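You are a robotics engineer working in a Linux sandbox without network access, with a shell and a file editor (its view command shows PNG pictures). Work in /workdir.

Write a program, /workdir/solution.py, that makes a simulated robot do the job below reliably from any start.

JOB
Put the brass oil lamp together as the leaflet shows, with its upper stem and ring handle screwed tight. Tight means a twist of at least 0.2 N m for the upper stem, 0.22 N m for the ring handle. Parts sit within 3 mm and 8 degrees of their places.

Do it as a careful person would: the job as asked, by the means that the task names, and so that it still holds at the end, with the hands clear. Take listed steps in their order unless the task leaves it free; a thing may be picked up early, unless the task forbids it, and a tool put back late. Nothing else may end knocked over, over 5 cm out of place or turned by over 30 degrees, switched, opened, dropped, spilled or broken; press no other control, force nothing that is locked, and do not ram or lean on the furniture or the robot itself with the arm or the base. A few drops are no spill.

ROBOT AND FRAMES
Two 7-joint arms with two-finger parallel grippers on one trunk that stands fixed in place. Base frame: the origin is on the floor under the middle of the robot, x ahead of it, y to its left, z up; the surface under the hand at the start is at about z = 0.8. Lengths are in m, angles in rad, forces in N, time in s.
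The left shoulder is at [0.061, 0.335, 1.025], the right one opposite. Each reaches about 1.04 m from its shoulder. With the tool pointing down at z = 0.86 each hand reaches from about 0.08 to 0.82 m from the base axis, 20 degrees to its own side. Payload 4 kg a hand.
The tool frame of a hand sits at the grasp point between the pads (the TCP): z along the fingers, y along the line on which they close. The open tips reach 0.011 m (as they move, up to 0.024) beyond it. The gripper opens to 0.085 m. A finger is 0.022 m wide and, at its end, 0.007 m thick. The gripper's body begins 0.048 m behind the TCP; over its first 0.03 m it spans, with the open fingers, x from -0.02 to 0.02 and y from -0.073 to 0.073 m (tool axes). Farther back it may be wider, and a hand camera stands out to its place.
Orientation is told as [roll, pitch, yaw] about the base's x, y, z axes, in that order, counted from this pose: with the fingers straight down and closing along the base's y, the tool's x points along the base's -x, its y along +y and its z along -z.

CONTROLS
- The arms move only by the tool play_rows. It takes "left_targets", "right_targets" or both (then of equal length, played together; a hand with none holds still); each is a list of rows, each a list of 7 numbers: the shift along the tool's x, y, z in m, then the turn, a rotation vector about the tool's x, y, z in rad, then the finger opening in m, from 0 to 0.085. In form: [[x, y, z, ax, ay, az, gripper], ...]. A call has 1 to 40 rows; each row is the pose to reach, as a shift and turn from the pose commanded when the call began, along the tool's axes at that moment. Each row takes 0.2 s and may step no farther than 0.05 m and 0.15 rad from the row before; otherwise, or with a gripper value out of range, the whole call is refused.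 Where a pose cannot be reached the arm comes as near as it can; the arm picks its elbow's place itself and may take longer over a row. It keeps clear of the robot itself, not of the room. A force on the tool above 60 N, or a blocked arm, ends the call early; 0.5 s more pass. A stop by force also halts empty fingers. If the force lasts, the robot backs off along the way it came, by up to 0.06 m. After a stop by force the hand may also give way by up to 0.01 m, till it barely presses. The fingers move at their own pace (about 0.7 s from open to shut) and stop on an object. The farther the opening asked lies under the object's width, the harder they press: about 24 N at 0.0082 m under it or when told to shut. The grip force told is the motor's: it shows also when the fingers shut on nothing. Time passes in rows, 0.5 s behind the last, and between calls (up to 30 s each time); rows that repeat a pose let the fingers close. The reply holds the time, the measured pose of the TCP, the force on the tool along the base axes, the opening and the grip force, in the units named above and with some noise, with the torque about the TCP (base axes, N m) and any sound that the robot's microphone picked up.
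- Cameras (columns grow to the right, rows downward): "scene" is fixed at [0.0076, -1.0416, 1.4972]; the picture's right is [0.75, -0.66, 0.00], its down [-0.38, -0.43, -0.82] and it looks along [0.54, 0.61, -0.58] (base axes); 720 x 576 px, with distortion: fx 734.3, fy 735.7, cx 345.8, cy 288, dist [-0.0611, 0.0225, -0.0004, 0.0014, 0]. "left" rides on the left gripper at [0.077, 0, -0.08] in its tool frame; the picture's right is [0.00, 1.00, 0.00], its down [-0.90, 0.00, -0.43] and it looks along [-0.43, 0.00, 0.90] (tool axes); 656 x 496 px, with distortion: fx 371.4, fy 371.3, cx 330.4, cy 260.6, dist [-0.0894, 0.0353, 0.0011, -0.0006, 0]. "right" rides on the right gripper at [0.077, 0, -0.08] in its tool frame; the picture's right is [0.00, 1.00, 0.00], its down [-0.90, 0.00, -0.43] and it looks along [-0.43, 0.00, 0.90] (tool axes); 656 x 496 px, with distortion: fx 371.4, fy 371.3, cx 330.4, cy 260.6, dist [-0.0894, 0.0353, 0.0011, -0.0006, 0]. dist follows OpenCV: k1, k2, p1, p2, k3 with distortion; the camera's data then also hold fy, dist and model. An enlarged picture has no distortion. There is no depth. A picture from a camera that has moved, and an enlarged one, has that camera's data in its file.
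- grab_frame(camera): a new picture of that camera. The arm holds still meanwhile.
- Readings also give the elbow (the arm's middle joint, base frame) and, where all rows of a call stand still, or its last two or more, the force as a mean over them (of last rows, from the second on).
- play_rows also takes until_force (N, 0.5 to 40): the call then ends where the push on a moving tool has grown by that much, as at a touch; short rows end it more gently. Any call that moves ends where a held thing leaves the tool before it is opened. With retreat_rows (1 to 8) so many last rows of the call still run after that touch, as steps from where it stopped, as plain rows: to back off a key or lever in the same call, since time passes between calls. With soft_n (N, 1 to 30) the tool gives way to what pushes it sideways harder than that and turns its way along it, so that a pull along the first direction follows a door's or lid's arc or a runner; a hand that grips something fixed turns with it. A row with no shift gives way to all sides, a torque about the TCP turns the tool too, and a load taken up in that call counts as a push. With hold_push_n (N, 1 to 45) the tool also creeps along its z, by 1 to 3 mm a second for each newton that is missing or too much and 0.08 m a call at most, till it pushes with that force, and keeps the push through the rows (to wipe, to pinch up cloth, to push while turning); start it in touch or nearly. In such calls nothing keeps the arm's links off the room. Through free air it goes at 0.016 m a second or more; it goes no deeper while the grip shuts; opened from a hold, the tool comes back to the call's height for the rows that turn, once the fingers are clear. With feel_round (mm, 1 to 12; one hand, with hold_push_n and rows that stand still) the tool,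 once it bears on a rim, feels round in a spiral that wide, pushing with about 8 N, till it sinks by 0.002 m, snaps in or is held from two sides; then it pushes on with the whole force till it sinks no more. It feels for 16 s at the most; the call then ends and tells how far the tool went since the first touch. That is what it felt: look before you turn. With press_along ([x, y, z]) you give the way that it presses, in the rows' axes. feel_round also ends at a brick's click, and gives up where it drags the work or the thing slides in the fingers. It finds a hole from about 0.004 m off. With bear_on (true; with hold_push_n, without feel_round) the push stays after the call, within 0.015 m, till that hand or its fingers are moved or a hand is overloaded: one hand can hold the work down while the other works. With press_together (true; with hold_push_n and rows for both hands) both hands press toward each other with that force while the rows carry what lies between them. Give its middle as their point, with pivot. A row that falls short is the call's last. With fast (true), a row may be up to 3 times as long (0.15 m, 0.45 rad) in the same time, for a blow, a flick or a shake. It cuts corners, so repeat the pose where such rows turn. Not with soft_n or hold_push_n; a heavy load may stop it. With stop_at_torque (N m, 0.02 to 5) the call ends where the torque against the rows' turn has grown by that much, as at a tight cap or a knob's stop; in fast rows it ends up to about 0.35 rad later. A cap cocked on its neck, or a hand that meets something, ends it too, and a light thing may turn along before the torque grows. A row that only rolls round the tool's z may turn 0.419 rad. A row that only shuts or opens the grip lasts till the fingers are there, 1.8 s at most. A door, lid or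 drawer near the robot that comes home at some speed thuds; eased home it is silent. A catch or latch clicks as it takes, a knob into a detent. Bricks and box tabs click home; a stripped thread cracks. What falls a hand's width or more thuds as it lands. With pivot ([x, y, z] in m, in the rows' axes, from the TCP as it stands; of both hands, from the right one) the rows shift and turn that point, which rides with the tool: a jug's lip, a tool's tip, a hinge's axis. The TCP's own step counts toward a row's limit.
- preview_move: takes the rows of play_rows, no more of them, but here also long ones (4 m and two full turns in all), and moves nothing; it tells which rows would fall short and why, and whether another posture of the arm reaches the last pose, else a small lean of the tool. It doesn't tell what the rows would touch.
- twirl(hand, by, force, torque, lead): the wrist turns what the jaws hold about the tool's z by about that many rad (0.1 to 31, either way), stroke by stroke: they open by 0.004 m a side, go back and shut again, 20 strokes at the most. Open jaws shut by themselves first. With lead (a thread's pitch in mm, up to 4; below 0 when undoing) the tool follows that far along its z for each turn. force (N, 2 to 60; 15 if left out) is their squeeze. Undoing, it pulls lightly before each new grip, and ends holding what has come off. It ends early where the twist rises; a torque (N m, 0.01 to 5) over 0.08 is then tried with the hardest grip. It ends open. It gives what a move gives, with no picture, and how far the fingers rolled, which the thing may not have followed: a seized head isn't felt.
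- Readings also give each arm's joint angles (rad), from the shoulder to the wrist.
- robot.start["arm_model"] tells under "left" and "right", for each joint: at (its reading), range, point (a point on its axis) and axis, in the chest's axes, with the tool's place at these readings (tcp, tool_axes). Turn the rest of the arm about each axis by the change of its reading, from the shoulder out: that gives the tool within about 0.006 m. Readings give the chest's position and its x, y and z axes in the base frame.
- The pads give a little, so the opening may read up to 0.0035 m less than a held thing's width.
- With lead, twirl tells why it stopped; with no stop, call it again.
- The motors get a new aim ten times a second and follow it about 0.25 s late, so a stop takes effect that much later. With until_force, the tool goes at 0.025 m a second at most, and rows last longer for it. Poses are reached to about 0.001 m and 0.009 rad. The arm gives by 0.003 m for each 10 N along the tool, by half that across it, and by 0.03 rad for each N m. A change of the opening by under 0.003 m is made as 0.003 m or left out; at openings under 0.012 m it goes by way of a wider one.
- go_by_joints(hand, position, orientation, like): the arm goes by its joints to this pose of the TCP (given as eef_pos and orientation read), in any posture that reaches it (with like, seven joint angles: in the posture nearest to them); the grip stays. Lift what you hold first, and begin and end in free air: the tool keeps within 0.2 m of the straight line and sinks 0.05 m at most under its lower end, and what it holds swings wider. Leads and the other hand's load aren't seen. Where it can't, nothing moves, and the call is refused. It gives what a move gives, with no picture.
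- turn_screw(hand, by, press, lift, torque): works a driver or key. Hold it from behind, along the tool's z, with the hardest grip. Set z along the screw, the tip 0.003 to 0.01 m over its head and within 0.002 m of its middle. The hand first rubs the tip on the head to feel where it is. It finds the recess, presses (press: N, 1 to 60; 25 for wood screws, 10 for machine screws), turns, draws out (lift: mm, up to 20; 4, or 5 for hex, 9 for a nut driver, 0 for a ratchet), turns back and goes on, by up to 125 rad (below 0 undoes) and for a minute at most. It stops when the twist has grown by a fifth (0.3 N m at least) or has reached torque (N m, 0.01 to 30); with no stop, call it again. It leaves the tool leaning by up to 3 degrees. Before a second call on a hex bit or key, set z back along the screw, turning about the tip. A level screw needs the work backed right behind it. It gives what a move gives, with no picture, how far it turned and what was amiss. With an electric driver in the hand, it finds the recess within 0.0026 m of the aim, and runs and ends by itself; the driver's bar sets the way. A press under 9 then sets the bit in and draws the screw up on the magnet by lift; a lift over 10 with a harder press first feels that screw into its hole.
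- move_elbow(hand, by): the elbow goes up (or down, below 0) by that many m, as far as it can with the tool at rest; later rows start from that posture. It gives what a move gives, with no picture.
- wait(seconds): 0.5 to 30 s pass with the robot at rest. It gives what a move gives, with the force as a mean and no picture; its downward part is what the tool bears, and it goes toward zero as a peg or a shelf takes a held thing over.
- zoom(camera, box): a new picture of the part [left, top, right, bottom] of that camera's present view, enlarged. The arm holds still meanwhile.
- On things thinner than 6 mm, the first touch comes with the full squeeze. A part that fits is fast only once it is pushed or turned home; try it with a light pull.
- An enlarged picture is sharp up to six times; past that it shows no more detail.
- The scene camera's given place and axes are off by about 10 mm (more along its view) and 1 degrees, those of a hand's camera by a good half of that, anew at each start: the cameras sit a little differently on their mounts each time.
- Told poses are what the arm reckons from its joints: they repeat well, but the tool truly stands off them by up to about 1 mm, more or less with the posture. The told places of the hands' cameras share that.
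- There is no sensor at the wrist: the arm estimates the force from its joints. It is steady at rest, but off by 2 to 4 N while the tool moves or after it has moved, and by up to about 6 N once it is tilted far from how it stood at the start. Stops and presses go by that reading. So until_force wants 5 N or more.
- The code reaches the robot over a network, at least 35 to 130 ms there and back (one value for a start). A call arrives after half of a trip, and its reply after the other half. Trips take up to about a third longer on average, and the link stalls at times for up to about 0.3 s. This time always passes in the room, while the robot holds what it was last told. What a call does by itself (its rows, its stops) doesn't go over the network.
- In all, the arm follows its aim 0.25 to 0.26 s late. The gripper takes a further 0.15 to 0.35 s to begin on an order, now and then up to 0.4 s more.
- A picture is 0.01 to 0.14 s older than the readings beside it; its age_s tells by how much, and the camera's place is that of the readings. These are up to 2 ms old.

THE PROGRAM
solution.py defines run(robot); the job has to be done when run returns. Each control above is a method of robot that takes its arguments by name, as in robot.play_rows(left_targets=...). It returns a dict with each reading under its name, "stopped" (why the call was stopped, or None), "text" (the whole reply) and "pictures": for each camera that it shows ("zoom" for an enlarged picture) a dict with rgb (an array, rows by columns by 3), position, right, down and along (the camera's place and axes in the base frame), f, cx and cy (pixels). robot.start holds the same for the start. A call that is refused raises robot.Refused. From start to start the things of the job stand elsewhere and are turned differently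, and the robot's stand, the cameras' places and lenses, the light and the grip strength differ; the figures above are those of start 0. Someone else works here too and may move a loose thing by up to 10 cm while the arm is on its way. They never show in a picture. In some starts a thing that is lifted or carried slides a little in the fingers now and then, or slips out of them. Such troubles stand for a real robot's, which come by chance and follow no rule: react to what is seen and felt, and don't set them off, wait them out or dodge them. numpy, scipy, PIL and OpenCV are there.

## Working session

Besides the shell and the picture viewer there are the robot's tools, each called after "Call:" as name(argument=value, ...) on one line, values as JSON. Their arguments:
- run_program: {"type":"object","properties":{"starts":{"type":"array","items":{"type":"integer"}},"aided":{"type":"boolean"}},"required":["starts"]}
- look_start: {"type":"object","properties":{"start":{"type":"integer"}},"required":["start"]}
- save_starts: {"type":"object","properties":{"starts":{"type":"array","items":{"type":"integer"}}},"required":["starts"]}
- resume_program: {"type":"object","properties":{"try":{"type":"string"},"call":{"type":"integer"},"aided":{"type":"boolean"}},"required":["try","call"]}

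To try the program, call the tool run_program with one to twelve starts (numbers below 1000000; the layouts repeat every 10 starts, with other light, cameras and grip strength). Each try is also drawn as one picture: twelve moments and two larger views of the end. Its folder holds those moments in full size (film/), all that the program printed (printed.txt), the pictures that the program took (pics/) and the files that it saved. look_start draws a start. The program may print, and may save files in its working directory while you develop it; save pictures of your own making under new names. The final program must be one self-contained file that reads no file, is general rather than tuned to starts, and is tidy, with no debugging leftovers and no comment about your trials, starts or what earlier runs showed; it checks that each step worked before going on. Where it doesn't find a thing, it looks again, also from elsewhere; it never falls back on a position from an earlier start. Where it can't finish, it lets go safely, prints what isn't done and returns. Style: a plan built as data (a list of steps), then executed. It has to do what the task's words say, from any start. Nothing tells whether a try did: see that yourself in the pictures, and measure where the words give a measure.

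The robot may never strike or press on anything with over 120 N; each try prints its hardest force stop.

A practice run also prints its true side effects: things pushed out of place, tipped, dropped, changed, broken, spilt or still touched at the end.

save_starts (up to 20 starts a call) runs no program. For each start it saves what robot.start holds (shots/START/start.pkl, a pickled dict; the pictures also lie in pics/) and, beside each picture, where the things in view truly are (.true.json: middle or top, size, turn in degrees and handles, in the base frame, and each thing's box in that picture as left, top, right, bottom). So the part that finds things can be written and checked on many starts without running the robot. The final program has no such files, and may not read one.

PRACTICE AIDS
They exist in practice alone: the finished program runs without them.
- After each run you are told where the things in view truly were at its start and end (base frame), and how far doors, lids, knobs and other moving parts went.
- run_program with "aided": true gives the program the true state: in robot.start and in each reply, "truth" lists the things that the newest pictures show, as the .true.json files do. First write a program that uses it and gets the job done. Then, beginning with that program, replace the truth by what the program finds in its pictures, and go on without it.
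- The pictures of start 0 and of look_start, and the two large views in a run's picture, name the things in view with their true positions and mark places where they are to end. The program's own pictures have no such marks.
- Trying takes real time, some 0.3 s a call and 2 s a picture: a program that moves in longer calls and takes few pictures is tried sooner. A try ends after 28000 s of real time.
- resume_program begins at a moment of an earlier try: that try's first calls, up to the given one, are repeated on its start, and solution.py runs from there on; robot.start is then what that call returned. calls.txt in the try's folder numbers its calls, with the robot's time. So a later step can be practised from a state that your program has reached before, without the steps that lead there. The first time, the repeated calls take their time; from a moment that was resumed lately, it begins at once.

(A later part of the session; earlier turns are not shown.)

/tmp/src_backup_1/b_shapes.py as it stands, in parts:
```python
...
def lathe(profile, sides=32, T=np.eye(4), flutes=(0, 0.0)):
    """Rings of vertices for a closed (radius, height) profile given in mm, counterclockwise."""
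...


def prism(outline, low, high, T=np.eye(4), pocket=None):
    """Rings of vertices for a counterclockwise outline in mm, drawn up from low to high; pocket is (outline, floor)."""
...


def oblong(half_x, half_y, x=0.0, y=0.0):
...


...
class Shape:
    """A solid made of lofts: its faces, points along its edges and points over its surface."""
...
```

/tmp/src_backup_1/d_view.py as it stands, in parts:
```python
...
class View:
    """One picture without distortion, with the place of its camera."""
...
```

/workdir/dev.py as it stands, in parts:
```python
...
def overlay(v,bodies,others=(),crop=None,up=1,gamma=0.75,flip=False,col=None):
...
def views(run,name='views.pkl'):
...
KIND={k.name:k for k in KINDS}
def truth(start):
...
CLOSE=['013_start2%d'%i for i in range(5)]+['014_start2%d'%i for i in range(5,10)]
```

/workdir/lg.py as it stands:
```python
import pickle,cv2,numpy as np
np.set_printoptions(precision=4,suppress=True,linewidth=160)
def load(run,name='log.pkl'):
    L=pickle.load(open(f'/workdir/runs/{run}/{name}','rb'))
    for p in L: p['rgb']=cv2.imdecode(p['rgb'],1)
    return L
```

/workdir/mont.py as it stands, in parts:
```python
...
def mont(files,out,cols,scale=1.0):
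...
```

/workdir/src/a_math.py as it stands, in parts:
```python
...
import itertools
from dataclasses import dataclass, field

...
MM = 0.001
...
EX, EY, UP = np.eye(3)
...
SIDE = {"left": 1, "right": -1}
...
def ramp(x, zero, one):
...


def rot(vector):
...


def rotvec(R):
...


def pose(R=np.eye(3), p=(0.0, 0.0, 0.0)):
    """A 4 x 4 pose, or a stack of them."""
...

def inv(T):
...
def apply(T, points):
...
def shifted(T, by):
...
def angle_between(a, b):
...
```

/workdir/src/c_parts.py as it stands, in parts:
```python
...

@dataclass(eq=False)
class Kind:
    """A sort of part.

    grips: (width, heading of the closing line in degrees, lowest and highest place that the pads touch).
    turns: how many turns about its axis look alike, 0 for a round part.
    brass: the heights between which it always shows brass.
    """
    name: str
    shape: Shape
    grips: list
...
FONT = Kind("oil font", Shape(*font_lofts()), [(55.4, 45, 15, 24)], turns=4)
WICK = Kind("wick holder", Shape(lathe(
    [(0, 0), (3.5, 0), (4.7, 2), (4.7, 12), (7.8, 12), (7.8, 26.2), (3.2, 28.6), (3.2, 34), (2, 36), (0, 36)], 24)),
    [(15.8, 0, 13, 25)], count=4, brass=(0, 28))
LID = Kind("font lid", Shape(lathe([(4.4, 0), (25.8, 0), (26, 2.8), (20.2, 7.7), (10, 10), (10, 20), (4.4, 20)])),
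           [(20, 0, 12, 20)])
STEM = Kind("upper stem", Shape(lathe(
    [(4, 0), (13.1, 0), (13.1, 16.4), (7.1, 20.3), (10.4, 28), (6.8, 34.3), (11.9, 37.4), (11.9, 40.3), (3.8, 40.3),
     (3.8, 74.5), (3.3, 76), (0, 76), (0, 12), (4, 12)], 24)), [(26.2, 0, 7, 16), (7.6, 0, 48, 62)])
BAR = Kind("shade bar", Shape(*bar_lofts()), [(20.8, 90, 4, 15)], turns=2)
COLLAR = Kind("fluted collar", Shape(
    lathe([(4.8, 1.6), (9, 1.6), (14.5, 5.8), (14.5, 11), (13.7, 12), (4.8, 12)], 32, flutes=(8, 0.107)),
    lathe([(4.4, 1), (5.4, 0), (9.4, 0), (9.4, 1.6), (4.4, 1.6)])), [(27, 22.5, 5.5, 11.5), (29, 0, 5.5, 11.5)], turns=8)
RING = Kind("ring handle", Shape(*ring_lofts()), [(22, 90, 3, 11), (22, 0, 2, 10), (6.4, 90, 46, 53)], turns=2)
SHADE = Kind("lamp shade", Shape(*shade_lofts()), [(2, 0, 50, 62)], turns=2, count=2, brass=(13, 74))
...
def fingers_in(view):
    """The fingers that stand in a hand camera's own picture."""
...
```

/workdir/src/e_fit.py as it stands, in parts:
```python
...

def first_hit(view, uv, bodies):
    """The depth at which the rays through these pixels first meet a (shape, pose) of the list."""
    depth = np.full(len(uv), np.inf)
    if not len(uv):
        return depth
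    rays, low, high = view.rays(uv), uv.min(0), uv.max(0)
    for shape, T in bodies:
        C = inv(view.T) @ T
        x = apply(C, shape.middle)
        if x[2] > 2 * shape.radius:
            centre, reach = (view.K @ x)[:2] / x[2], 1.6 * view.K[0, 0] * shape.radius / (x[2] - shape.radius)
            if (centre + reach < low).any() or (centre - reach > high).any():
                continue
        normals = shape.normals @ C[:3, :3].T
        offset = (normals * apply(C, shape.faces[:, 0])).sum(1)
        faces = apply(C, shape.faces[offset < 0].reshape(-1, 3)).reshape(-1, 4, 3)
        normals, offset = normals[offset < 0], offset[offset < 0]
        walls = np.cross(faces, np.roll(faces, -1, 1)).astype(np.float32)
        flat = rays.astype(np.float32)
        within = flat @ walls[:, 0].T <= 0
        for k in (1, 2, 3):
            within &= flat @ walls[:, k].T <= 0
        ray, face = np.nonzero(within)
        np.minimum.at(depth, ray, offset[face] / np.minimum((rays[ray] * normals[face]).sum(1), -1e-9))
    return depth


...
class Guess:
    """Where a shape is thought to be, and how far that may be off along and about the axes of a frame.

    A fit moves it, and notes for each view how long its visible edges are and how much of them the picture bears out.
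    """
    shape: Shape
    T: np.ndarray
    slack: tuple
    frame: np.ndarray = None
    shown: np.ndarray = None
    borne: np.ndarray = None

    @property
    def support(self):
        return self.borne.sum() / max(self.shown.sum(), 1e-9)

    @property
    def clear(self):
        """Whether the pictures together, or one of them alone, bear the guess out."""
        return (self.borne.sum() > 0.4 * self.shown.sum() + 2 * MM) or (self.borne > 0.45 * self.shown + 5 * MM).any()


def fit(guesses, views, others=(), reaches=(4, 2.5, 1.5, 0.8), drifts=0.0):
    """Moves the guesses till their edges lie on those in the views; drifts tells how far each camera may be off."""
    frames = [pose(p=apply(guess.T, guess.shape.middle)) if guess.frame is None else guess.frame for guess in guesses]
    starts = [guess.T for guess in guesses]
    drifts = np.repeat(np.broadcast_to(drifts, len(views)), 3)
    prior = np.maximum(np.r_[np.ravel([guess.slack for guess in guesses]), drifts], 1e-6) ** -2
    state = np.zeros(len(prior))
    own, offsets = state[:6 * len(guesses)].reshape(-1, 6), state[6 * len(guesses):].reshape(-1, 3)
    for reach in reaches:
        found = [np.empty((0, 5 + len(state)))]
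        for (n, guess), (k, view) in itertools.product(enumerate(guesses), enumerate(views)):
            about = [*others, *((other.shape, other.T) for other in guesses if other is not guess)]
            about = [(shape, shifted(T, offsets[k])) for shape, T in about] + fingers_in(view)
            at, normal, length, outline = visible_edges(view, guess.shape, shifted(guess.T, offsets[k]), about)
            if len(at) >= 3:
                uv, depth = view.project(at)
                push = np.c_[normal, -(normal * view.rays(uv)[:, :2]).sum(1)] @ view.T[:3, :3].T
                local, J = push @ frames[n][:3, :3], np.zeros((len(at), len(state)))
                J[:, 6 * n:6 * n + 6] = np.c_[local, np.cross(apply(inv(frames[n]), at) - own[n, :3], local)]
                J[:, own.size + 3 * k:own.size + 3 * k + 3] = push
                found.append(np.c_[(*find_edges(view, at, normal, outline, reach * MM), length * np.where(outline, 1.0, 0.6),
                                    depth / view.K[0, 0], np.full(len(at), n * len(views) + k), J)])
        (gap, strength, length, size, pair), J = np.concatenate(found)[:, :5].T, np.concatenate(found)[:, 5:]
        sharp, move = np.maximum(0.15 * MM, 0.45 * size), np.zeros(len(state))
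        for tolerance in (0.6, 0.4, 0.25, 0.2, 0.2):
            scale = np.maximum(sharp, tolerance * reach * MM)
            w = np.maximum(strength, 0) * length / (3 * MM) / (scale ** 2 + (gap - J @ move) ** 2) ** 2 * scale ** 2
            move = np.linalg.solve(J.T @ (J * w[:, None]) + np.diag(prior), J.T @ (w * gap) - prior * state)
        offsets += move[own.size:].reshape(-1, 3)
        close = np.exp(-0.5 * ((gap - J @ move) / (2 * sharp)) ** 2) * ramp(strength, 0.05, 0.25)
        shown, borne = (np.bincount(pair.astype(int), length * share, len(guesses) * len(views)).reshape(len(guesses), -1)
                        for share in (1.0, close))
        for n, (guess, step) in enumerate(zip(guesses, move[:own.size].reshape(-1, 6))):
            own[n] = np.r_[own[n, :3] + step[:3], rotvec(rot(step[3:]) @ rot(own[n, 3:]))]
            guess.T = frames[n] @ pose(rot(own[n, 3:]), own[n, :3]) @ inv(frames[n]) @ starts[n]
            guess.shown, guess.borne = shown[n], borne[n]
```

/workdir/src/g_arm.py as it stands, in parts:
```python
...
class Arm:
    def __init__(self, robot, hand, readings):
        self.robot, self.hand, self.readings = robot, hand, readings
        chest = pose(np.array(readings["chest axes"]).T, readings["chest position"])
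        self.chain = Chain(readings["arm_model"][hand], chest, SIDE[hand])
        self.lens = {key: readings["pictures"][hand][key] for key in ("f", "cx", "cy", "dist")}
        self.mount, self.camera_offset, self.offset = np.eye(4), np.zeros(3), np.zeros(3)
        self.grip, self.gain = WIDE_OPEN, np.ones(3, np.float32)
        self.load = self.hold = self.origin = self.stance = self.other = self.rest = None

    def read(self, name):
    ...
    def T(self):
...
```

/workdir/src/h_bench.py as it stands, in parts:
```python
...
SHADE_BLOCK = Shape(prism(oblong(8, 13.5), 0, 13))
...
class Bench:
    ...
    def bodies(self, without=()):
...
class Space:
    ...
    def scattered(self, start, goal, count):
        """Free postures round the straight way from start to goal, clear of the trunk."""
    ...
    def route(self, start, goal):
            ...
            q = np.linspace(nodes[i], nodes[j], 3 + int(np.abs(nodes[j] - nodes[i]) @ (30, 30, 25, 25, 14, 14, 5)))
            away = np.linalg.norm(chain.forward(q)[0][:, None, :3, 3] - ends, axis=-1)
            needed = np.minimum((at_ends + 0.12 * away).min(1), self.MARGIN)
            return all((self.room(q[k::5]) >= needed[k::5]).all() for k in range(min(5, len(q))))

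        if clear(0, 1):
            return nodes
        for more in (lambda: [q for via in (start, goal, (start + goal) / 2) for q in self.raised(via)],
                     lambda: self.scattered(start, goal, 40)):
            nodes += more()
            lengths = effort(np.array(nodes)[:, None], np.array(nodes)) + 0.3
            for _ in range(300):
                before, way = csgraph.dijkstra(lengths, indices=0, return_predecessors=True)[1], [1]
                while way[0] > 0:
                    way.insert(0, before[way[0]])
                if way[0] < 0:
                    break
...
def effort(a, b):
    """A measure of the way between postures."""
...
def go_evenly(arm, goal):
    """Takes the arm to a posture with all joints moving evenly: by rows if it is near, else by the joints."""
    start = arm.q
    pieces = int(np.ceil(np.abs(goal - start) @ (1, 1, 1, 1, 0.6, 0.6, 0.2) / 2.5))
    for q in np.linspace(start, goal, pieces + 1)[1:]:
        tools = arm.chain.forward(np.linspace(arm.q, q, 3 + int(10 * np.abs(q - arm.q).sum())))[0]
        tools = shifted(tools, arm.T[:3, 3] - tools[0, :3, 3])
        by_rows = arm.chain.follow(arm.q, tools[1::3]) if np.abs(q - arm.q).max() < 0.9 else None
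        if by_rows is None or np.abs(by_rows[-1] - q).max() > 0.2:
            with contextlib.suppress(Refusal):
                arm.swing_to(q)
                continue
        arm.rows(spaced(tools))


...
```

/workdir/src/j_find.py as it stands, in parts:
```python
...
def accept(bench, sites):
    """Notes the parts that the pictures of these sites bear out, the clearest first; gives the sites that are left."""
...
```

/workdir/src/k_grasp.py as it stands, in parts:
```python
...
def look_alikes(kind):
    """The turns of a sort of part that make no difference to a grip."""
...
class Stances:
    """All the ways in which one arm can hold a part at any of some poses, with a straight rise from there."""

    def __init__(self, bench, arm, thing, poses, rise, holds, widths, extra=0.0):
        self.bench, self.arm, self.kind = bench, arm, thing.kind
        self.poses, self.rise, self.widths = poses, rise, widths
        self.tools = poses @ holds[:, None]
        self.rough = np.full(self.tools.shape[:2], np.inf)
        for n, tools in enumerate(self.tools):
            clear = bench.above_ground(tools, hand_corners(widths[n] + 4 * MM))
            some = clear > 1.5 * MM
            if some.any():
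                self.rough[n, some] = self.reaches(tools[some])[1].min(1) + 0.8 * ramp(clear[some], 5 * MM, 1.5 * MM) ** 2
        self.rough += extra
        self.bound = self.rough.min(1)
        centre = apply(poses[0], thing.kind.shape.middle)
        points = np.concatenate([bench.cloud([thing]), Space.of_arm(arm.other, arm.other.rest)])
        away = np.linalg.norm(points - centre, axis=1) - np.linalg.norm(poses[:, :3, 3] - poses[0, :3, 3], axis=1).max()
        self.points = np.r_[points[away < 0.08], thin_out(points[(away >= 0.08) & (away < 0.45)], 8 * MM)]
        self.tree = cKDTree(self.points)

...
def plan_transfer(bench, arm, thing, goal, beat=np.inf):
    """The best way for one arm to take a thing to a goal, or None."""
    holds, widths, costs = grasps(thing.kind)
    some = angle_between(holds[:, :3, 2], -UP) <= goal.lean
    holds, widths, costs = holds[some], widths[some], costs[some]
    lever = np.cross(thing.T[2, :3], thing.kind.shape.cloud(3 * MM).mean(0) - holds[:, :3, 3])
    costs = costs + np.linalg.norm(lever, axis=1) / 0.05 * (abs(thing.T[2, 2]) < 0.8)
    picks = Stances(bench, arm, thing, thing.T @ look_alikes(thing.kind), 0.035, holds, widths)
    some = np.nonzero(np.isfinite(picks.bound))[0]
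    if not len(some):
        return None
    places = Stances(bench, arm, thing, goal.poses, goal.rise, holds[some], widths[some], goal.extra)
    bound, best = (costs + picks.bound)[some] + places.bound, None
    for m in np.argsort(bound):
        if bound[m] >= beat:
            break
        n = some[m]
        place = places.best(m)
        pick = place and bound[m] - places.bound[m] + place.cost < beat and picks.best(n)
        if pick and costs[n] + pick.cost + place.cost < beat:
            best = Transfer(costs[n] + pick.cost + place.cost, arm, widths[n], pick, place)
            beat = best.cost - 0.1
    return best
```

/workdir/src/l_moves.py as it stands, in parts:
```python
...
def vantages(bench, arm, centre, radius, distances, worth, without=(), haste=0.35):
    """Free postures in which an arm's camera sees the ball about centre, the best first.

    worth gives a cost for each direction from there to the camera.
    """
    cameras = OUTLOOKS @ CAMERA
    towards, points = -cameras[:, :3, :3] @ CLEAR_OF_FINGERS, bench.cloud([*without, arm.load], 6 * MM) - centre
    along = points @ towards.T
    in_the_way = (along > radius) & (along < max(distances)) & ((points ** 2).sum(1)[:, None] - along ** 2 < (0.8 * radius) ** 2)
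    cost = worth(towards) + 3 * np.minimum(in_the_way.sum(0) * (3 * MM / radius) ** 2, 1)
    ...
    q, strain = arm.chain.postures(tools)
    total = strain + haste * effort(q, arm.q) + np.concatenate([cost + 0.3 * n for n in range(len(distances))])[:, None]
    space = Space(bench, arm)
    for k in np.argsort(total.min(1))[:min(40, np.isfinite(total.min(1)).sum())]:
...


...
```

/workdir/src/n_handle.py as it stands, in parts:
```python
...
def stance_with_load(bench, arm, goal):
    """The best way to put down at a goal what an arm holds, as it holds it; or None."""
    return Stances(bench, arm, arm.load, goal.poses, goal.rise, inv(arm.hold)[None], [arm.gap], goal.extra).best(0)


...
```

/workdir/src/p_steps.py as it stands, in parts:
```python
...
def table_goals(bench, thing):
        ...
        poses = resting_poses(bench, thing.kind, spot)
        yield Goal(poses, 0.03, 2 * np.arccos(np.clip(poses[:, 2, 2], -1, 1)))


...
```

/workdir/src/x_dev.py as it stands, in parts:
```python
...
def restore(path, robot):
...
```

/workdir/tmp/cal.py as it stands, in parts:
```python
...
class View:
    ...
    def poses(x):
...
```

```bash
cd /workdir && cp -r src tmp/src_backup_029 && python3 - <<'EOF'
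import re
def sub(path, old, new, count=1):
    s=open(path).read()
    assert s.count(old)>=1, (path, old)
    open(path,'w').write(s.replace(old,new,count))

# --- swell
sub('src/e_fit.py','''    A fit moves it, and notes for each view how long its visible edges are and how much of them the picture bears out.
    """
    shape: Shape
    T: np.ndarray
    slack: tuple
    frame: np.ndarray = None
''','''    swell: by how much the true outline may be fuller or leaner than the shape's.
    A fit moves it, and notes for each view how long its visible edges are and how much of them the picture bears out.
    """
    shape: Shape
    T: np.ndarray
    slack: tuple
    frame: np.ndarray = None
    swell: float = 0.0
''')
sub('src/e_fit.py','''    prior = np.maximum(np.r_[np.ravel([guess.slack for guess in guesses]), drifts], 1e-6) ** -2
    state = np.zeros(len(prior))
    own, offsets = state[:6 * len(guesses)].reshape(-1, 6), state[6 * len(guesses):].reshape(-1, 3)
''','''    prior = np.maximum(np.r_[np.ravel([(*guess.slack, guess.swell) for guess in guesses]), drifts], 1e-6) ** -2
    state = np.zeros(len(prior))
    own, offsets = state[:7 * len(guesses)].reshape(-1, 7), state[7 * len(guesses):].reshape(-1, 3)
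''')
sub('src/e_fit.py','''J[:, 6 * n:6 * n + 6] = np.c_[local, np.cross(apply(inv(frames[n]), at) - own[n, :3], local)]''','''J[:, 7 * n:7 * n + 7] = np.c_[local, np.cross(apply(inv(frames[n]), at) - own[n, :3], local), outline]''')
sub('src/e_fit.py','''move[:own.size].reshape(-1, 6))):
            own[n] = np.r_[own[n, :3] + step[:3], rotvec(rot(step[3:]) @ rot(own[n, 3:]))]
            guess.T = frames[n] @ pose(rot(own[n, 3:]), own[n, :3])''','''move[:own.size].reshape(-1, 7))):
            own[n, :6] = np.r_[own[n, :3] + step[:3], rotvec(rot(step[3:6]) @ rot(own[n, 3:6]))]
            guess.T = frames[n] @ pose(rot(own[n, 3:6]), own[n, :3])''')
sub('src/e_fit.py','from dataclasses' if False else 'def first_hit','def first_hit')
sub('src/a_math.py','from dataclasses import dataclass, field','from dataclasses import dataclass, field, replace')

# --- trail
sub('src/g_arm.py','''        self.load = self.hold = self.origin''','''        self.trail = []
        self.load = self.hold = self.origin''')
sub('src/h_bench.py','''                     lambda: self.scattered(start, goal, 40)):''','''                     lambda: self.arm.trail[-12:], lambda: self.scattered(start, goal, 40)):''')
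sub('src/h_bench.py','''    start = arm.q
    pieces''','''    start = arm.q
    arm.trail.append(start)
    pieces''')
sub('src/l_moves.py','''    total = strain + haste * effort(q, arm.q) + np.concatenate([cost + 0.3 * n for n in range(len(distances))])[:, None]
''','''    cost = np.concatenate([cost + 0.3 * n for n in range(len(distances))])
    cost += 3 * ramp((centre[1] - tools[:, 1, 3]) * SIDE[arm.hand], 0.0, 0.25)
    total = strain + haste * effort(q, arm.q) + cost[:, None]
''')

# --- goals
sub('src/k_grasp.py','''@dataclass
class Goal:
    """Poses at which a part may end, how far above them it sets out, and what each costs."""
    poses: np.ndarray
    rise: float
    extra: np.ndarray | float = 0.0
    lean: float = np.pi


''','')
sub('src/k_grasp.py','''@dataclass
class Stance:''','''@dataclass
class Goal:
    """Poses at which a part is held, how far it goes straight up from them, and a cost for the tool's poses there."""
    poses: np.ndarray
    rise: float
    cost: callable = lambda tools: 0.0


@dataclass
class Stance:''')
sub('src/k_grasp.py','''    """All the ways in which one arm can hold a part at any of some poses, with a straight rise from there."""

    def __init__(self, bench, arm, thing, poses, rise, holds, widths, extra=0.0):
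        self.bench, self.arm, self.kind = bench, arm, thing.kind
        self.poses, self.rise, self.widths = poses, rise, widths
''','''    """All the ways in which one arm can hold a part at a goal."""

    def __init__(self, bench, arm, thing, goal, holds, widths):
        self.bench, self.arm, self.kind, poses = bench, arm, thing.kind, goal.poses
        self.poses, self.rise, self.widths = poses, goal.rise, widths
''')
sub('src/k_grasp.py','self.rough += extra','self.rough += goal.cost(self.tools)')
sub('src/k_grasp.py','''    some = angle_between(holds[:, :3, 2], -UP) <= goal.lean
    holds, widths, costs = holds[some], widths[some], costs[some]
''','')
sub('src/k_grasp.py','Stances(bench, arm, thing, thing.T @ look_alikes(thing.kind), 0.035, holds, widths)','Stances(bench, arm, thing, Goal(thing.T @ look_alikes(thing.kind), 0.035), holds, widths)')
sub('src/k_grasp.py','Stances(bench, arm, thing, goal.poses, goal.rise, holds[some], widths[some], goal.extra)','Stances(bench, arm, thing, goal, holds[some], widths[some])')
sub('src/n_handle.py','Stances(bench, arm, arm.load, goal.poses, goal.rise, inv(arm.hold)[None], [arm.gap], goal.extra)','Stances(bench, arm, arm.load, goal, inv(arm.hold)[None], [arm.gap])')
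sub('src/p_steps.py','yield Goal(poses, 0.03, 2 * np.arccos(np.clip(poses[:, 2, 2], -1, 1)))','yield Goal(poses, 0.03, lambda tools, lean=angle_between(poses[:, :3, 2], UP): 2 * lean)')

# --- parts
sub('src/c_parts.py','''(11.9, 40.3), (3.8, 40.3),
     (3.8, 74.5), (3.3, 76), (0, 76)''','''(11.9, 40.3), (3.55, 40.3),
     (3.55, 74.5), (3.1, 76), (0, 76)''')
EOF
grep -n "3.55" src/c_parts.py
```

```text
78:    [(4, 0), (13.1, 0), (13.1, 16.4), (7.1, 20.3), (10.4, 28), (6.8, 34.3), (11.9, 37.4), (11.9, 40.3), (3.55, 40.3),
79:     (3.55, 74.5), (3.1, 76), (0, 76), (0, 12), (4, 12)], 24)), [(26.2, 0, 7, 16), (7.6, 0, 48, 62)])
```

```bash
cd /workdir && cat > tmp/m1.py <<'EOF'
from dev import *
bench,arms=restore('runs/024_start34/state_0793_s18.pkl',None)
V=[v for v in views('024_start34') if v.tag in('check',) and v.more['call']>=788]
print([(v.more['call'],v.hand) for v in V])
th=[t for t in bench.things if t.kind in (STEM,BAR,COLLAR,RING,SHADE,LID,FONT,WICK)]
gs=[Guess(*t.body,(2*MM,2*MM,2*MM,1e-3,1e-3,0.1 if t.kind.turns else 1e-4)) for t in th]
fit(gs,V,bench.bodies(th),(4,2.5,1.5,.8,.5),1.5*MM)
for t,g in zip(th,gs): print(t.kind.name,g.T[:3,3]/MM-(0,0,800),g.support)
ims=[]
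for v in V[-2:]:
    # per view offset
    g2=[Guess(g.shape,g.T,(1e-6,)*6) for g in gs]
    from scipy.optimize import minimize
    whole=[(g.shape,g.T) for g in gs]
    b=[Guess(g.shape,g.T,(2*MM,2*MM,2*MM,1e-4,1e-4,1e-4)) for g in gs if g.shape is STEM.shape];fit(b,[v],[w for w in whole if w[0] is not STEM.shape])
    d=b[0].T[:3,3]-[g for g in gs if g.shape is STEM.shape][0].T[:3,3]
    ims.append(overlay(v,[(s,shifted(T,d)) for s,T in whole if s in (STEM.shape,BAR.shape,COLLAR.shape,RING.shape,SHADE.shape)],crop=20,up=2.5,flip=v.T[2,1]>0))
mont(ims,'tmp/o.png',2,1)
EOF
python3 -m tmp.m1
```

```text
[(788, 'left'), (788, 'right'), (793, 'left'), (793, 'right')]
shade bar [627.2563 -90.3809 199.6711] 0.5908329503101262
upper stem [626.5604 -90.408  161.1518] 0.6400181515080928
font lid [626.8314 -90.1541 141.0466] 0.6151909184931822
lamp shade [ 681.5498 -112.405   204.634 ] 0.6927658926869462
lamp shade [573.2014 -67.9945 204.4192] 0.722334417467809
fluted collar [625.8111 -90.4406 216.9735] 0.4294642223348278
wick holder [569.5285 -80.7338 128.0075] 0.599482079315255
wick holder [ 684.3707 -100.6466  127.6313] 0.5961959441558561
wick holder [ 616.1911 -147.876   127.596 ] 0.5745157916396757
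wick holder [636.7829 -34.0363 127.7576] 0.6170506646806483
oil font [626.7557 -90.6061 101.1942] 0.5694929534069527
ring handle [627.0779 -90.6143 227.8145] 0.737001114538847
```

View /workdir/tmp/o.png

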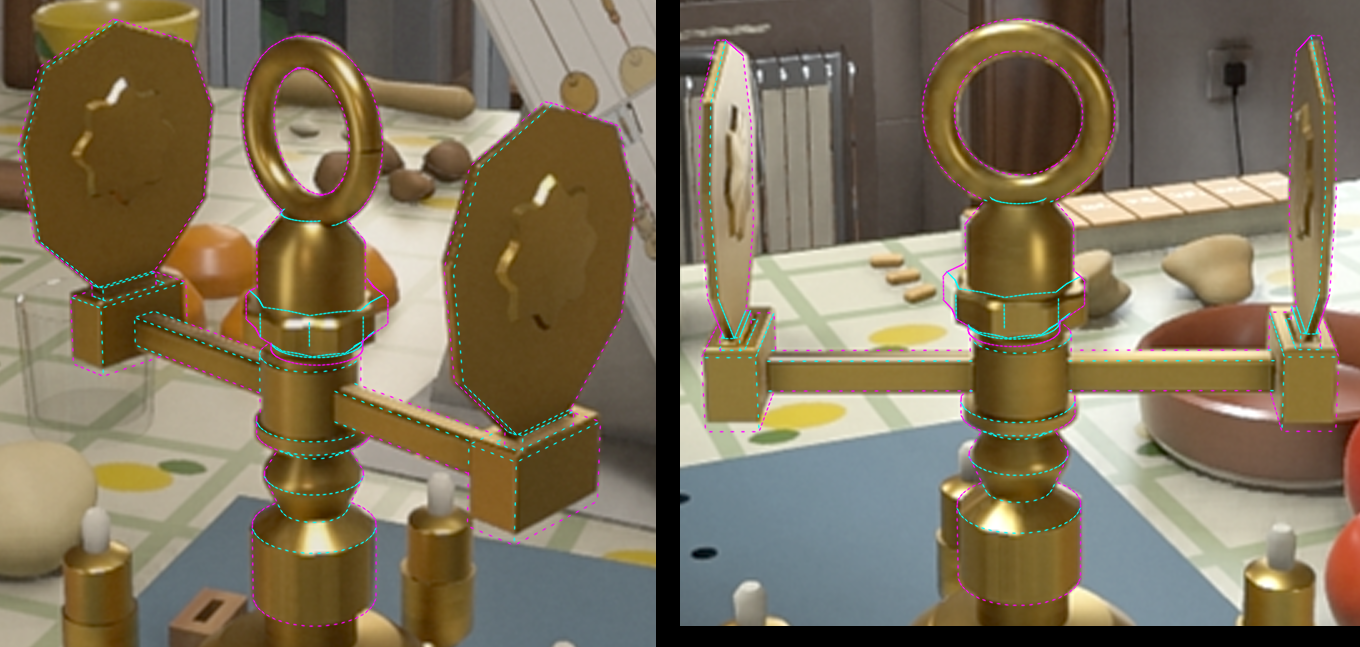

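```bash
cd /workdir && cat > tmp/m2.py <<'EOF'
from dev import *
for s in (0,4):
  for t in truth(s):
    if t['name'] in ('shade bar','fluted collar','lamp shade','ring handle','wick holder','upper stem'): print(t['name'],t['centre'],t.get('size'),t['yaw'])
for run in ('023_start34','024_start34'):
    print([(v.more['call'],v.tag,v.hand[0],v.more.get('kind')) for v in views(run) if v.tag in ('sight','watch','close')])
EOF
python3 -m tmp.m2; O=1 python3 -m tmp.v 024_start34 sight,watch 497 520 2 1.3
```

```text
wick holder [0.52, 0.27, 0.822] [0.016, 0.016, 0.036] -90.0
wick holder [0.52, 0.22, 0.822] [0.016, 0.016, 0.036] -90.0
wick holder [0.57, 0.27, 0.822] [0.016, 0.016, 0.036] -90.0
wick holder [0.57, 0.22, 0.822] [0.016, 0.016, 0.036] -90.0
shade bar [0.53, -0.261, 0.822] [0.127, 0.025, 0.016] 30.0
fluted collar [0.646, -0.362, 0.82] [0.028, 0.028, 0.012] 92.0
lamp shade [0.7, -0.22, 0.85] [0.004, 0.054, 0.073] 0.0
lamp shade [0.7, -0.295, 0.85] [0.004, 0.054, 0.073] 0.0
upper stem [0.708, -0.39, 0.826] [0.027, 0.027, 0.076] 56.0
ring handle [0.565, -0.351, 0.822] [0.041, 0.023, 0.055] -12.0
wick holder [0.57, 0.27, 0.822] [0.016, 0.016, 0.036] -90.0
wick holder [0.564, 0.31, 0.818] [0.016, 0.016, 0.036] -158.0
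wick holder [0.62, 0.27, 0.822] [0.016, 0.016, 0.036] -90.0
wick holder [0.62, 0.22, 0.822] [0.016, 0.016, 0.036] -90.0
shade bar [0.659, -0.288, 0.822] [0.127, 0.025, 0.016] -178.0
fluted collar [0.578, -0.378, 0.82] [0.028, 0.028, 0.012] -52.0
lamp shade [0.75, -0.22, 0.85] [0.004, 0.054, 0.073] 0.0
lamp shade [0.75, -0.295, 0.85] [0.004, 0.054, 0.073] 0.0
upper stem [0.785, -0.186, 0.826] [0.027, 0.027, 0.076] -169.0
ring handle [0.639, -0.388, 0.822] [0.041, 0.023, 0.055] -136.0
[(476, 'close', 'r', 'shade bar'), (487, 'sight', 'r', 'shade bar'), (487, 'sight', 'l', 'shade bar'), (492, 'watch', 'l', None), (502, 'close', 'r', 'fluted collar'), (512, 'sight', 'r', 'fluted collar'), (512, 'sight', 'l', 'fluted collar')]
[(501, 'close', 'r', 'fluted collar'), (511, 'sight', 'r', 'fluted collar'), (511, 'sight', 'l', 'fluted collar'), (516, 'watch', 'l', None), (525, 'close', 'r', 'ring handle'), (593, 'close', 'r', 'ring handle'), (605, 'sight', 'r', 'ring handle'), (605, 'sight', 'l', 'ring handle'), (610, 'watch', 'l', None), (620, 'close', 'r', 'ring handle'), (620, 'close', 'l', 'ring handle'), (699, 'close', 'r', 'lamp shade'), (709, 'sight', 'r', 'lamp shade'), (709, 'sight', 'l', 'lamp shade'), (712, 'sight', 'r', 'lamp shade'), (712, 'sight', 'l', 'lamp shade'), (716, 'watch', 'l', None), (720, 'sight', 'r', 'lamp shade'), (720, 'sight', 'l', 'lamp shade'), (724, 'watch', 'l', None), (728, 'sight', 'r', 'lamp shade'), (728, 'sight', 'l', 'lamp shade'), (732, 'watch', 'l', None), (736, 'sight', 'r', 'lamp shade'), (736, 'sight', 'l', 'lamp shade'), (740, 'watch', 'l', None), (746, 'sight', 'r', 'lamp shade'), (746, 'sight', 'l', 'lamp shade'), (751, 'watch', 'l', None), (769, 'close', 'r', 'lamp shade'), (779, 'sight', 'r', 'lamp shade'), (779, 'sight', 'l', 'lamp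 shade'), (784, 'watch', 'l', None)]
```

View /workdir/tmp/o.png

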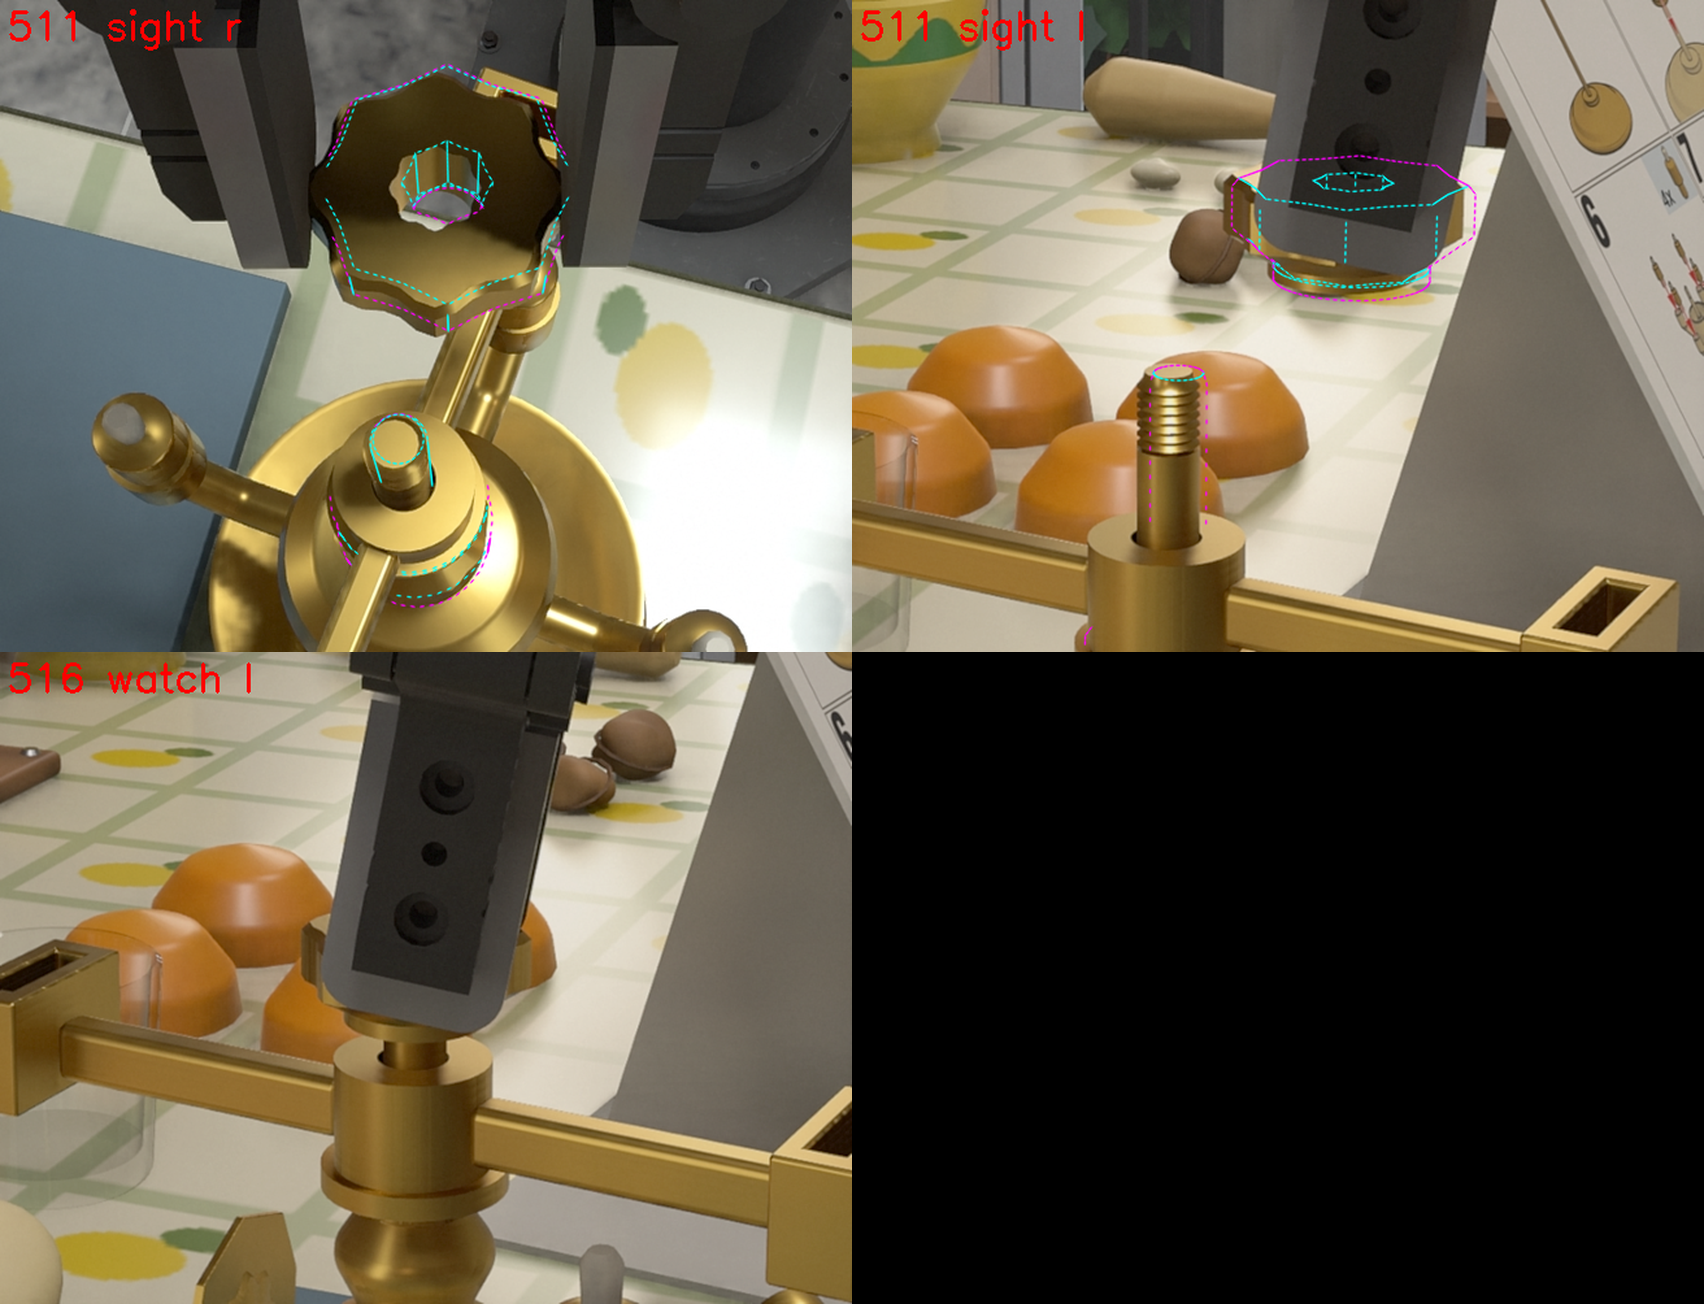

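```bash
cd /workdir && sed -i 's/(3.55, 40.3)/(3.8, 40.3)/; s/(3.55, 74.5), (3.1, 76)/(3.8, 74.5), (3.3, 76)/' src/c_parts.py && cat > tmp/mk_data.py <<'EOF'
"""collects (kind name, T, views, others, slack) for refining the models"""
from dev import *
import dev; dev.VERBOSE=False
data=[]
def pack(v): 
    d={k:x for k,x in v.__dict__.items() if k not in('layers','brass','more','tag')}; d['rgb']=cv2.imencode('.png',v.rgb)[1]; return d
for run in CLOSE:
    bench,arms=state(run,'survey')[:2]
    sites=list(bench.sites); bench.things=[]; bench.blocks=[]
    accept(bench,sites)
    for t in bench.things:
        s=min(sites,key=lambda s:np.linalg.norm(s.centre-t.middle))
        data.append((t.kind.name,t.T,[pack(v) for v in s.views],[(o.kind.name,o.T) for o in bench.things if o is not t]+[('block',T) for _,T in bench.blocks],'site'))
    print(run,len(bench.things),flush=True)
for run in ('015_start34','015_start35','015_start37','016_start34','023_start34','024_start34','028_start34'):
    V=[v for v in views(run) if v.tag=='sight']
    for a,b in zip(V[::2],V[1::2]):
        m=a.more;oth=m.get('others',[])
        data.append((m['kind'],m['T'],[pack(a),pack(b)],oth+[(m['host'],m['H'])],'held'))
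        data.append((m['host'],m['H'],[pack(a),pack(b)],oth+[(m['kind'],m['T'])],'host'))
pickle.dump(data,open('tmp/refine.pkl','wb'))
import collections; print(collections.Counter((d[0],d[4]) for d in data))
EOF
time python3 -m tmp.mk_data
```

```text
013_start20 16
013_start21 16
013_start22 16
013_start23 13
013_start24 16
014_start25 15
014_start26 14
014_start27 16
014_start28 16
014_start29 15
Counter({('wick holder', 'site'): 40, ('lamp foot', 'host'): 22, ('lamp shade', 'site'): 20, ('wick holder', 'held'): 16, ('oil font', 'host'): 16, ('oil font', 'site'): 10, ('baluster', 'site'): 10, ('brass bead', 'site'): 10, ('font lid', 'site'): 10, ('shade bar', 'site'): 10, ('upper stem', 'site'): 9, ('ring handle', 'site'): 9, ('fluted collar', 'site'): 9, ('lamp foot', 'site'): 8, ('drip pan', 'site'): 8, ('upper stem', 'host'): 7, ('lamp shade', 'held'): 7, ('shade bar', 'host'): 7, ('baluster', 'held'): 6, ('drip pan', 'held'): 4, ('brass bead', 'held'): 4, ('oil font', 'held'): 4, ('ring handle', 'held'): 4, ('font lid', 'held'): 2, ('upper stem', 'held'): 2, ('fluted collar', 'held'): 2, ('shade bar', 'held'): 1})
real	3m37.186s
user	5m19.466s
sys	0m2.036s
```

```bash
cd /workdir && cat > tmp/refine.py <<'EOF'
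from dev import *
import dev; dev.VERBOSE=False
def bar(p):
    lofts=[lathe([(p['hole'],0),(p['hubr'],0),(p['hubr'],p['hubh']),(p['hole'],p['hubh'])])]
    for x in (p['R'],-p['R']):
        lofts+=[prism(oblong(21.9,p['aw'],np.sign(x)*30.9),p['a0'],p['a1']),prism(oblong(p['bx'],p['by'],x),p['b0'],p['b1'],pocket=(oblong(p['sx'],p['sy'],x),3))]
    return Shape(*lofts)
def shade(p):
    half=[(p['y1'],p['z1']),(p['y2'],p['z2']),(p['y3'],p['z3']),(p['y4'],p['z4'])]
    on_edge=pose(np.array([[0.0,0,1],[1,0,0],[0,1,0]]))
    return Shape(prism(half+[(0,p['top'])]+[(-y,z) for y,z in half[::-1]],-p['t'],p['t'],on_edge),prism(oblong(p['ty'],p['tz']/2,0,p['tz']/2),-p['tx'],p['tx'],on_edge))
def collar(p):
    return Shape(lathe([(p['hole'],p['z1']),(p['r1'],p['z1']),(p['r2'],p['z2']),(p['r2'],p['z3']),(p['r3'],p['z4']),(p['hole'],p['z4'])],32,flutes=(8,p['fl']/14.5)),
       lathe([(4.4,1),(5.4,0),(p['boss'],0),(p['boss'],p['z1']),(4.4,p['z1'])]))
def ring(p):
    around=np.arange(16)*np.pi/8
    return Shape(lathe([(p['hole'],0),(p['r1'],0),(p['r1'],p['z1']),(p['r2'],p['z2']),(0,p['z2']),(0,10),(p['hole'],10)],24),
       lathe(np.c_[p['R']+p['r']*np.cos(around),p['r']*np.sin(around)],32,pose(rot(EX*np.pi/2),UP*p['zc']*MM)))
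def stem(p):
    return Shape(lathe([(4,0),(p['r1'],0),(p['r1'],p['z1']),(p['r2'],p['z2']),(p['r3'],p['z3']),(p['r4'],p['z4']),(p['r5'],p['z5']),(p['r5'],p['z6']),(p['r6'],p['z6']),(p['r6'],p['z7']),(p['r7'],p['z8']),(0,p['z8']),(0,12),(4,12)],24))
def wick(p):
    return Shape(lathe([(0,0),(p['r0'],0),(p['r1'],2),(p['r1'],p['z1']),(p['r2'],p['z1']),(p['r2'],p['z2']),(p['r3'],p['z3']),(p['r3'],34),(2,p['z4']),(0,p['z4'])],24))
M={'bar':(BAR,bar,dict(hole=4.3,hubr=10.4,hubh=14,R=58,aw=2.9,a0=3.7,a1=10.3,bx=5.4,by=12.5,b0=1,b1=16,sx=2.6,sy=8.6)),
 'shade':(SHADE,shade,dict(y1=8.1,z1=13.8,y2=23.6,z2=28,y3=26.8,z3=49.1,y4=20.4,z4=65.6,top=73.3,t=1,ty=7.7,tz=13.8,tx=2)),
 'collar':(COLLAR,collar,dict(hole=4.8,z1=1.6,r1=9,r2=14.5,z2=5.8,z3=11,r3=13.7,z4=12,fl=1.55,boss=9.4)),
 'ring':(RING,ring,dict(hole=4,r1=11,z1=11.5,r2=6,z2=17.9,R=16,r=3.2,zc=34.7)),
 'stem':(STEM,stem,dict(r1=13.1,z1=16.4,r2=7.1,z2=20.3,r3=10.4,z3=28,r4=6.8,z4=34.3,r5=11.9,z5=37.4,z6=40.3,r6=3.8,z7=74.5,r7=3.3,z8=76)),
 'wick':(WICK,wick,dict(r0=3.5,r1=4.7,z1=12,r2=7.8,z2=26.2,r3=3.2,z3=28.6,z4=36))}
kind,make,p=M[sys.argv[1]]
def unpack(d):
    v=View.__new__(View);v.__dict__.update(d);v.rgb=cv2.imdecode(d['rgb'],1);return v
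data=[d for d in pickle.load(open('tmp/refine.pkl','rb')) if d[0]==kind.name]
data=[d for d in data if d[4]=='site'][::(2 if kind is SHADE else 5 if kind is WICK else 1)]+[d for d in data if d[4]!='site'][:8]
items=[]
for n,T,V,oth,how in data:
    V=[unpack(d) for d in V][:3]
    oth=[(SHADE_BLOCK if k=='block' else KIND[k].shape,X) for k,X in oth if np.linalg.norm((X-T)[:3,3])<0.12]
    if how!='site': oth+=fingers_in(V[0])
    g=Guess(make(p),T,(2*MM,)*3+((0.05,)*3 if how!='host' else (1e-3,1e-3,.1)));fit([g],V,oth,(3,2,1.2,.7,.5),(0.7 if how=='site' else 1.5)*MM)
    # bake the drift of each view
    for v in V:
        h=Guess(g.shape,g.T,(1*MM,)*3+(1e-5,)*3);fit([h],[v],oth,(2,1.2,.7,.5));v.T=shifted(v.T,(g.T-h.T)[:3,3])
    if g.support>0.4: items.append([g.T,V,oth,g.slack])
print(len(items),'of',len(data))
def score(p,keep=False):
    s=make(p);tot=sh=0
    for it in items:
        g=Guess(s,it[0],it[3]);fit([g],it[1],it[2],(0.9,),0.3*MM);tot+=g.borne.sum();sh+=g.shown.sum()
        if keep: it[0]=g.T
    return (tot-0.4*sh)/MM/len(items),tot/sh
base=score(p,True);print('start',base,flush=True)
for step in (0.5,0.3,0.2):
    for k in p:
        b=score(p)[0];lo,hi=(score({**p,k:p[k]+d})[0] for d in (-step,step))
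        if 2*b>lo+hi: d=np.clip(step*(hi-lo)/(2*(2*b-lo-hi)),-1.5*step,1.5*step)
        else: d=step*np.sign(hi-lo)
        p[k]=round(p[k]+d,2)
    print(step,score(p,True),{k:float(x) for k,x in p.items()},flush=True)
EOF
(for k in bar collar stem; do timeout 900 python3 -m tmp.refine $k > tmp/ref_$k.txt 2>&1; done) & (for k in shade ring wick; do OMP_NUM_THREADS=1 timeout 900 python3 -m tmp.refine $k > tmp/ref_$k.txt 2>&1; done) ; wait; tail -n 5 tmp/ref_*.txt
```

```text
==> tmp/ref_bar.txt <==
17 of 18
start (np.float64(249.97673599391842), np.float64(0.6137078539992294))
0.5 (np.float64(378.60872276093494), np.float64(0.726877140966161)) {'hole': 4.23, 'hubr': 10.15, 'hubh': 14.5, 'R': 58.0, 'aw': 2.66, 'a0': 2.95, 'a1': 9.55, 'bx': 5.37, 'by': 12.25, 'b0': 0.84, 'b1': 16.11, 'sx': 2.31, 'sy': 8.47}
0.3 (np.float64(397.898733292285), np.float64(0.7410675661281574)) {'hole': 4.28, 'hubr': 9.92, 'hubh': 14.41, 'R': 57.93, 'aw': 2.7, 'a0': 3.04, 'a1': 9.43, 'bx': 5.34, 'by': 12.19, 'b0': 0.8, 'b1': 16.1, 'sx': 2.32, 'sy': 8.45}
0.2 (np.float64(406.91967687040335), np.float64(0.7492326328742952)) {'hole': 4.28, 'hubr': 9.87, 'hubh': 14.35, 'R': 57.91, 'aw': 2.76, 'a0': 3.06, 'a1': 9.37, 'bx': 5.33, 'by': 12.18, 'b0': 0.76, 'b1': 16.07, 'sx': 2.33, 'sy': 8.42}

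==> tmp/ref_collar.txt <==
11 of 11
start (np.float64(105.88605730323981), np.float64(0.631605535966174))
0.5 (np.float64(139.489951571003), np.float64(0.7060596245401659)) {'hole': 4.76, 'z1': 1.26, 'r1': 9.55, 'r2': 14.38, 'z2': 5.05, 'z3': 10.78, 'r3': 13.6, 'z4': 12.12, 'fl': 1.72, 'boss': 8.9}
0.3 (np.float64(154.7432496247695), np.float64(0.7251671580364113)) {'hole': 4.77, 'z1': 1.71, 'r1': 9.39, 'r2': 14.43, 'z2': 4.88, 'z3': 11.23, 'r3': 13.64, 'z4': 12.2, 'fl': 1.85, 'boss': 8.89}
0.2 (np.float64(147.97061990603964), np.float64(0.711716498152017)) {'hole': 4.78, 'z1': 1.68, 'r1': 9.41, 'r2': 14.38, 'z2': 4.83, 'z3': 11.53, 'r3': 13.84, 'z4': 12.26, 'fl': 1.92, 'boss': 8.88}

==> tmp/ref_ring.txt <==
13 of 13
start (np.float64(265.5296917174646), np.float64(0.818576566165253))
0.5 (np.float64(274.0185788228754), np.float64(0.829234856702462)) {'hole': 4.75, 'r1': 10.92, 'z1': 11.53, 'r2': 5.94, 'z2': 17.89, 'R': 16.01, 'r': 3.22, 'zc': 34.82}
0.3 (np.float64(278.2461838146084), np.float64(0.8354445787492534)) {'hole': 5.2, 'r1': 10.89, 'z1': 11.95, 'r2': 5.94, 'z2': 17.91, 'R': 15.99, 'r': 3.24, 'zc': 34.87}
0.2 (np.float64(279.50488147332123), np.float64(0.8375612990905132)) {'hole': 5.12, 'r1': 10.86, 'z1': 11.85, 'r2': 5.89, 'z2': 17.97, 'R': 15.99, 'r': 3.24, 'zc': 34.89}

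==> tmp/ref_shade.txt <==
17 of 17
start (np.float64(149.8955634233362), np.float64(0.7555308551002011))
0.5 (np.float64(171.8212743397507), np.float64(0.8112662359720201)) {'y1': 8.15, 'z1': 13.05, 'y2': 23.4, 'z2': 28.4, 'y3': 26.85, 'z3': 49.85, 'y4': 20.23, 'z4': 65.76, 'top': 72.93, 't': 0.94, 'ty': 7.5, 'tz': 13.05, 'tx': 1.98}
0.3 (np.float64(180.25730415192535), np.float64(0.8326656575053026)) {'y1': 7.97, 'z1': 12.63, 'y2': 23.69, 'z2': 28.46, 'y3': 26.75, 'z3': 49.91, 'y4': 20.01, 'z4': 65.7, 'top': 72.71, 't': 0.92, 'ty': 7.52, 'tz': 12.6, 'tx': 1.96}
0.2 (np.float64(183.02729834090437), np.float64(0.840384947177419)) {'y1': 7.67, 'z1': 12.33, 'y2': 23.75, 'z2': 28.39, 'y3': 26.73, 'z3': 49.95, 'y4': 19.94, 'z4': 65.6, 'top': 72.57, 't': 0.92, 'ty': 7.52, 'tz': 12.3, 'tx': 1.92}

==> tmp/ref_stem.txt <==
17 of 17
start (np.float64(128.3371820900345), np.float64(0.6444403662614702))
0.5 (np.float64(145.32377609776142), np.float64(0.6770473757478284)) {'r1': 12.86, 'z1': 16.23, 'r2': 6.88, 'z2': 20.13, 'r3': 10.47, 'z3': 27.92, 'r4': 6.86, 'z4': 34.35, 'r5': 11.92, 'z5': 37.19, 'z6': 40.25, 'r6': 3.78, 'z7': 75.0, 'r7': 3.19, 'z8': 76.07}
0.3 (np.float64(148.0567199360288), np.float64(0.6822980395611877)) {'r1': 12.86, 'z1': 16.17, 'r2': 6.79, 'z2': 20.06, 'r3': 10.51, 'z3': 27.65, 'r4': 6.86, 'z4': 34.32, 'r5': 11.92, 'z5': 37.15, 'z6': 40.2, 'r6': 3.76, 'z7': 74.98, 'r7': 3.02, 'z8': 76.14}
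0.2 (np.float64(148.2854495429107), np.float64(0.6828525227182383)) {'r1': 12.87, 'z1': 16.16, 'r2': 6.73, 'z2': 20.02, 'r3': 10.49, 'z3': 27.67, 'r4': 6.85, 'z4': 34.29, 'r5': 11.92, 'z5': 37.11, 'z6': 40.17, 'r6': 3.75, 'z7': 75.03, 'r7': 2.99, 'z8': 76.11}

==> tmp/ref_wick.txt <==
16 of 16
start (np.float64(43.905942471140534), np.float64(0.6187502265282612))
0.5 (np.float64(54.481838682981426), np.float64(0.672973542525189)) {'r0': 3.02, 'r1': 4.61, 'z1': 12.75, 'r2': 7.78, 'z2': 26.0, 'r3': 3.29, 'z3': 28.83, 'z4': 36.5}
0.3 (np.float64(61.60866190956372), np.float64(0.7087172766806812)) {'r0': 2.69, 'r1': 4.53, 'z1': 12.3, 'r2': 7.74, 'z2': 25.68, 'r3': 3.36, 'z3': 28.38, 'z4': 36.95}
0.2 (np.float64(63.63438319070782), np.float64(0.7187535632823513)) {'r0': 2.7, 'r1': 4.55, 'z1': 12.04, 'r2': 7.74, 'z2': 25.61, 'r3': 3.33, 'z3': 28.43, 'z4': 36.89}
```

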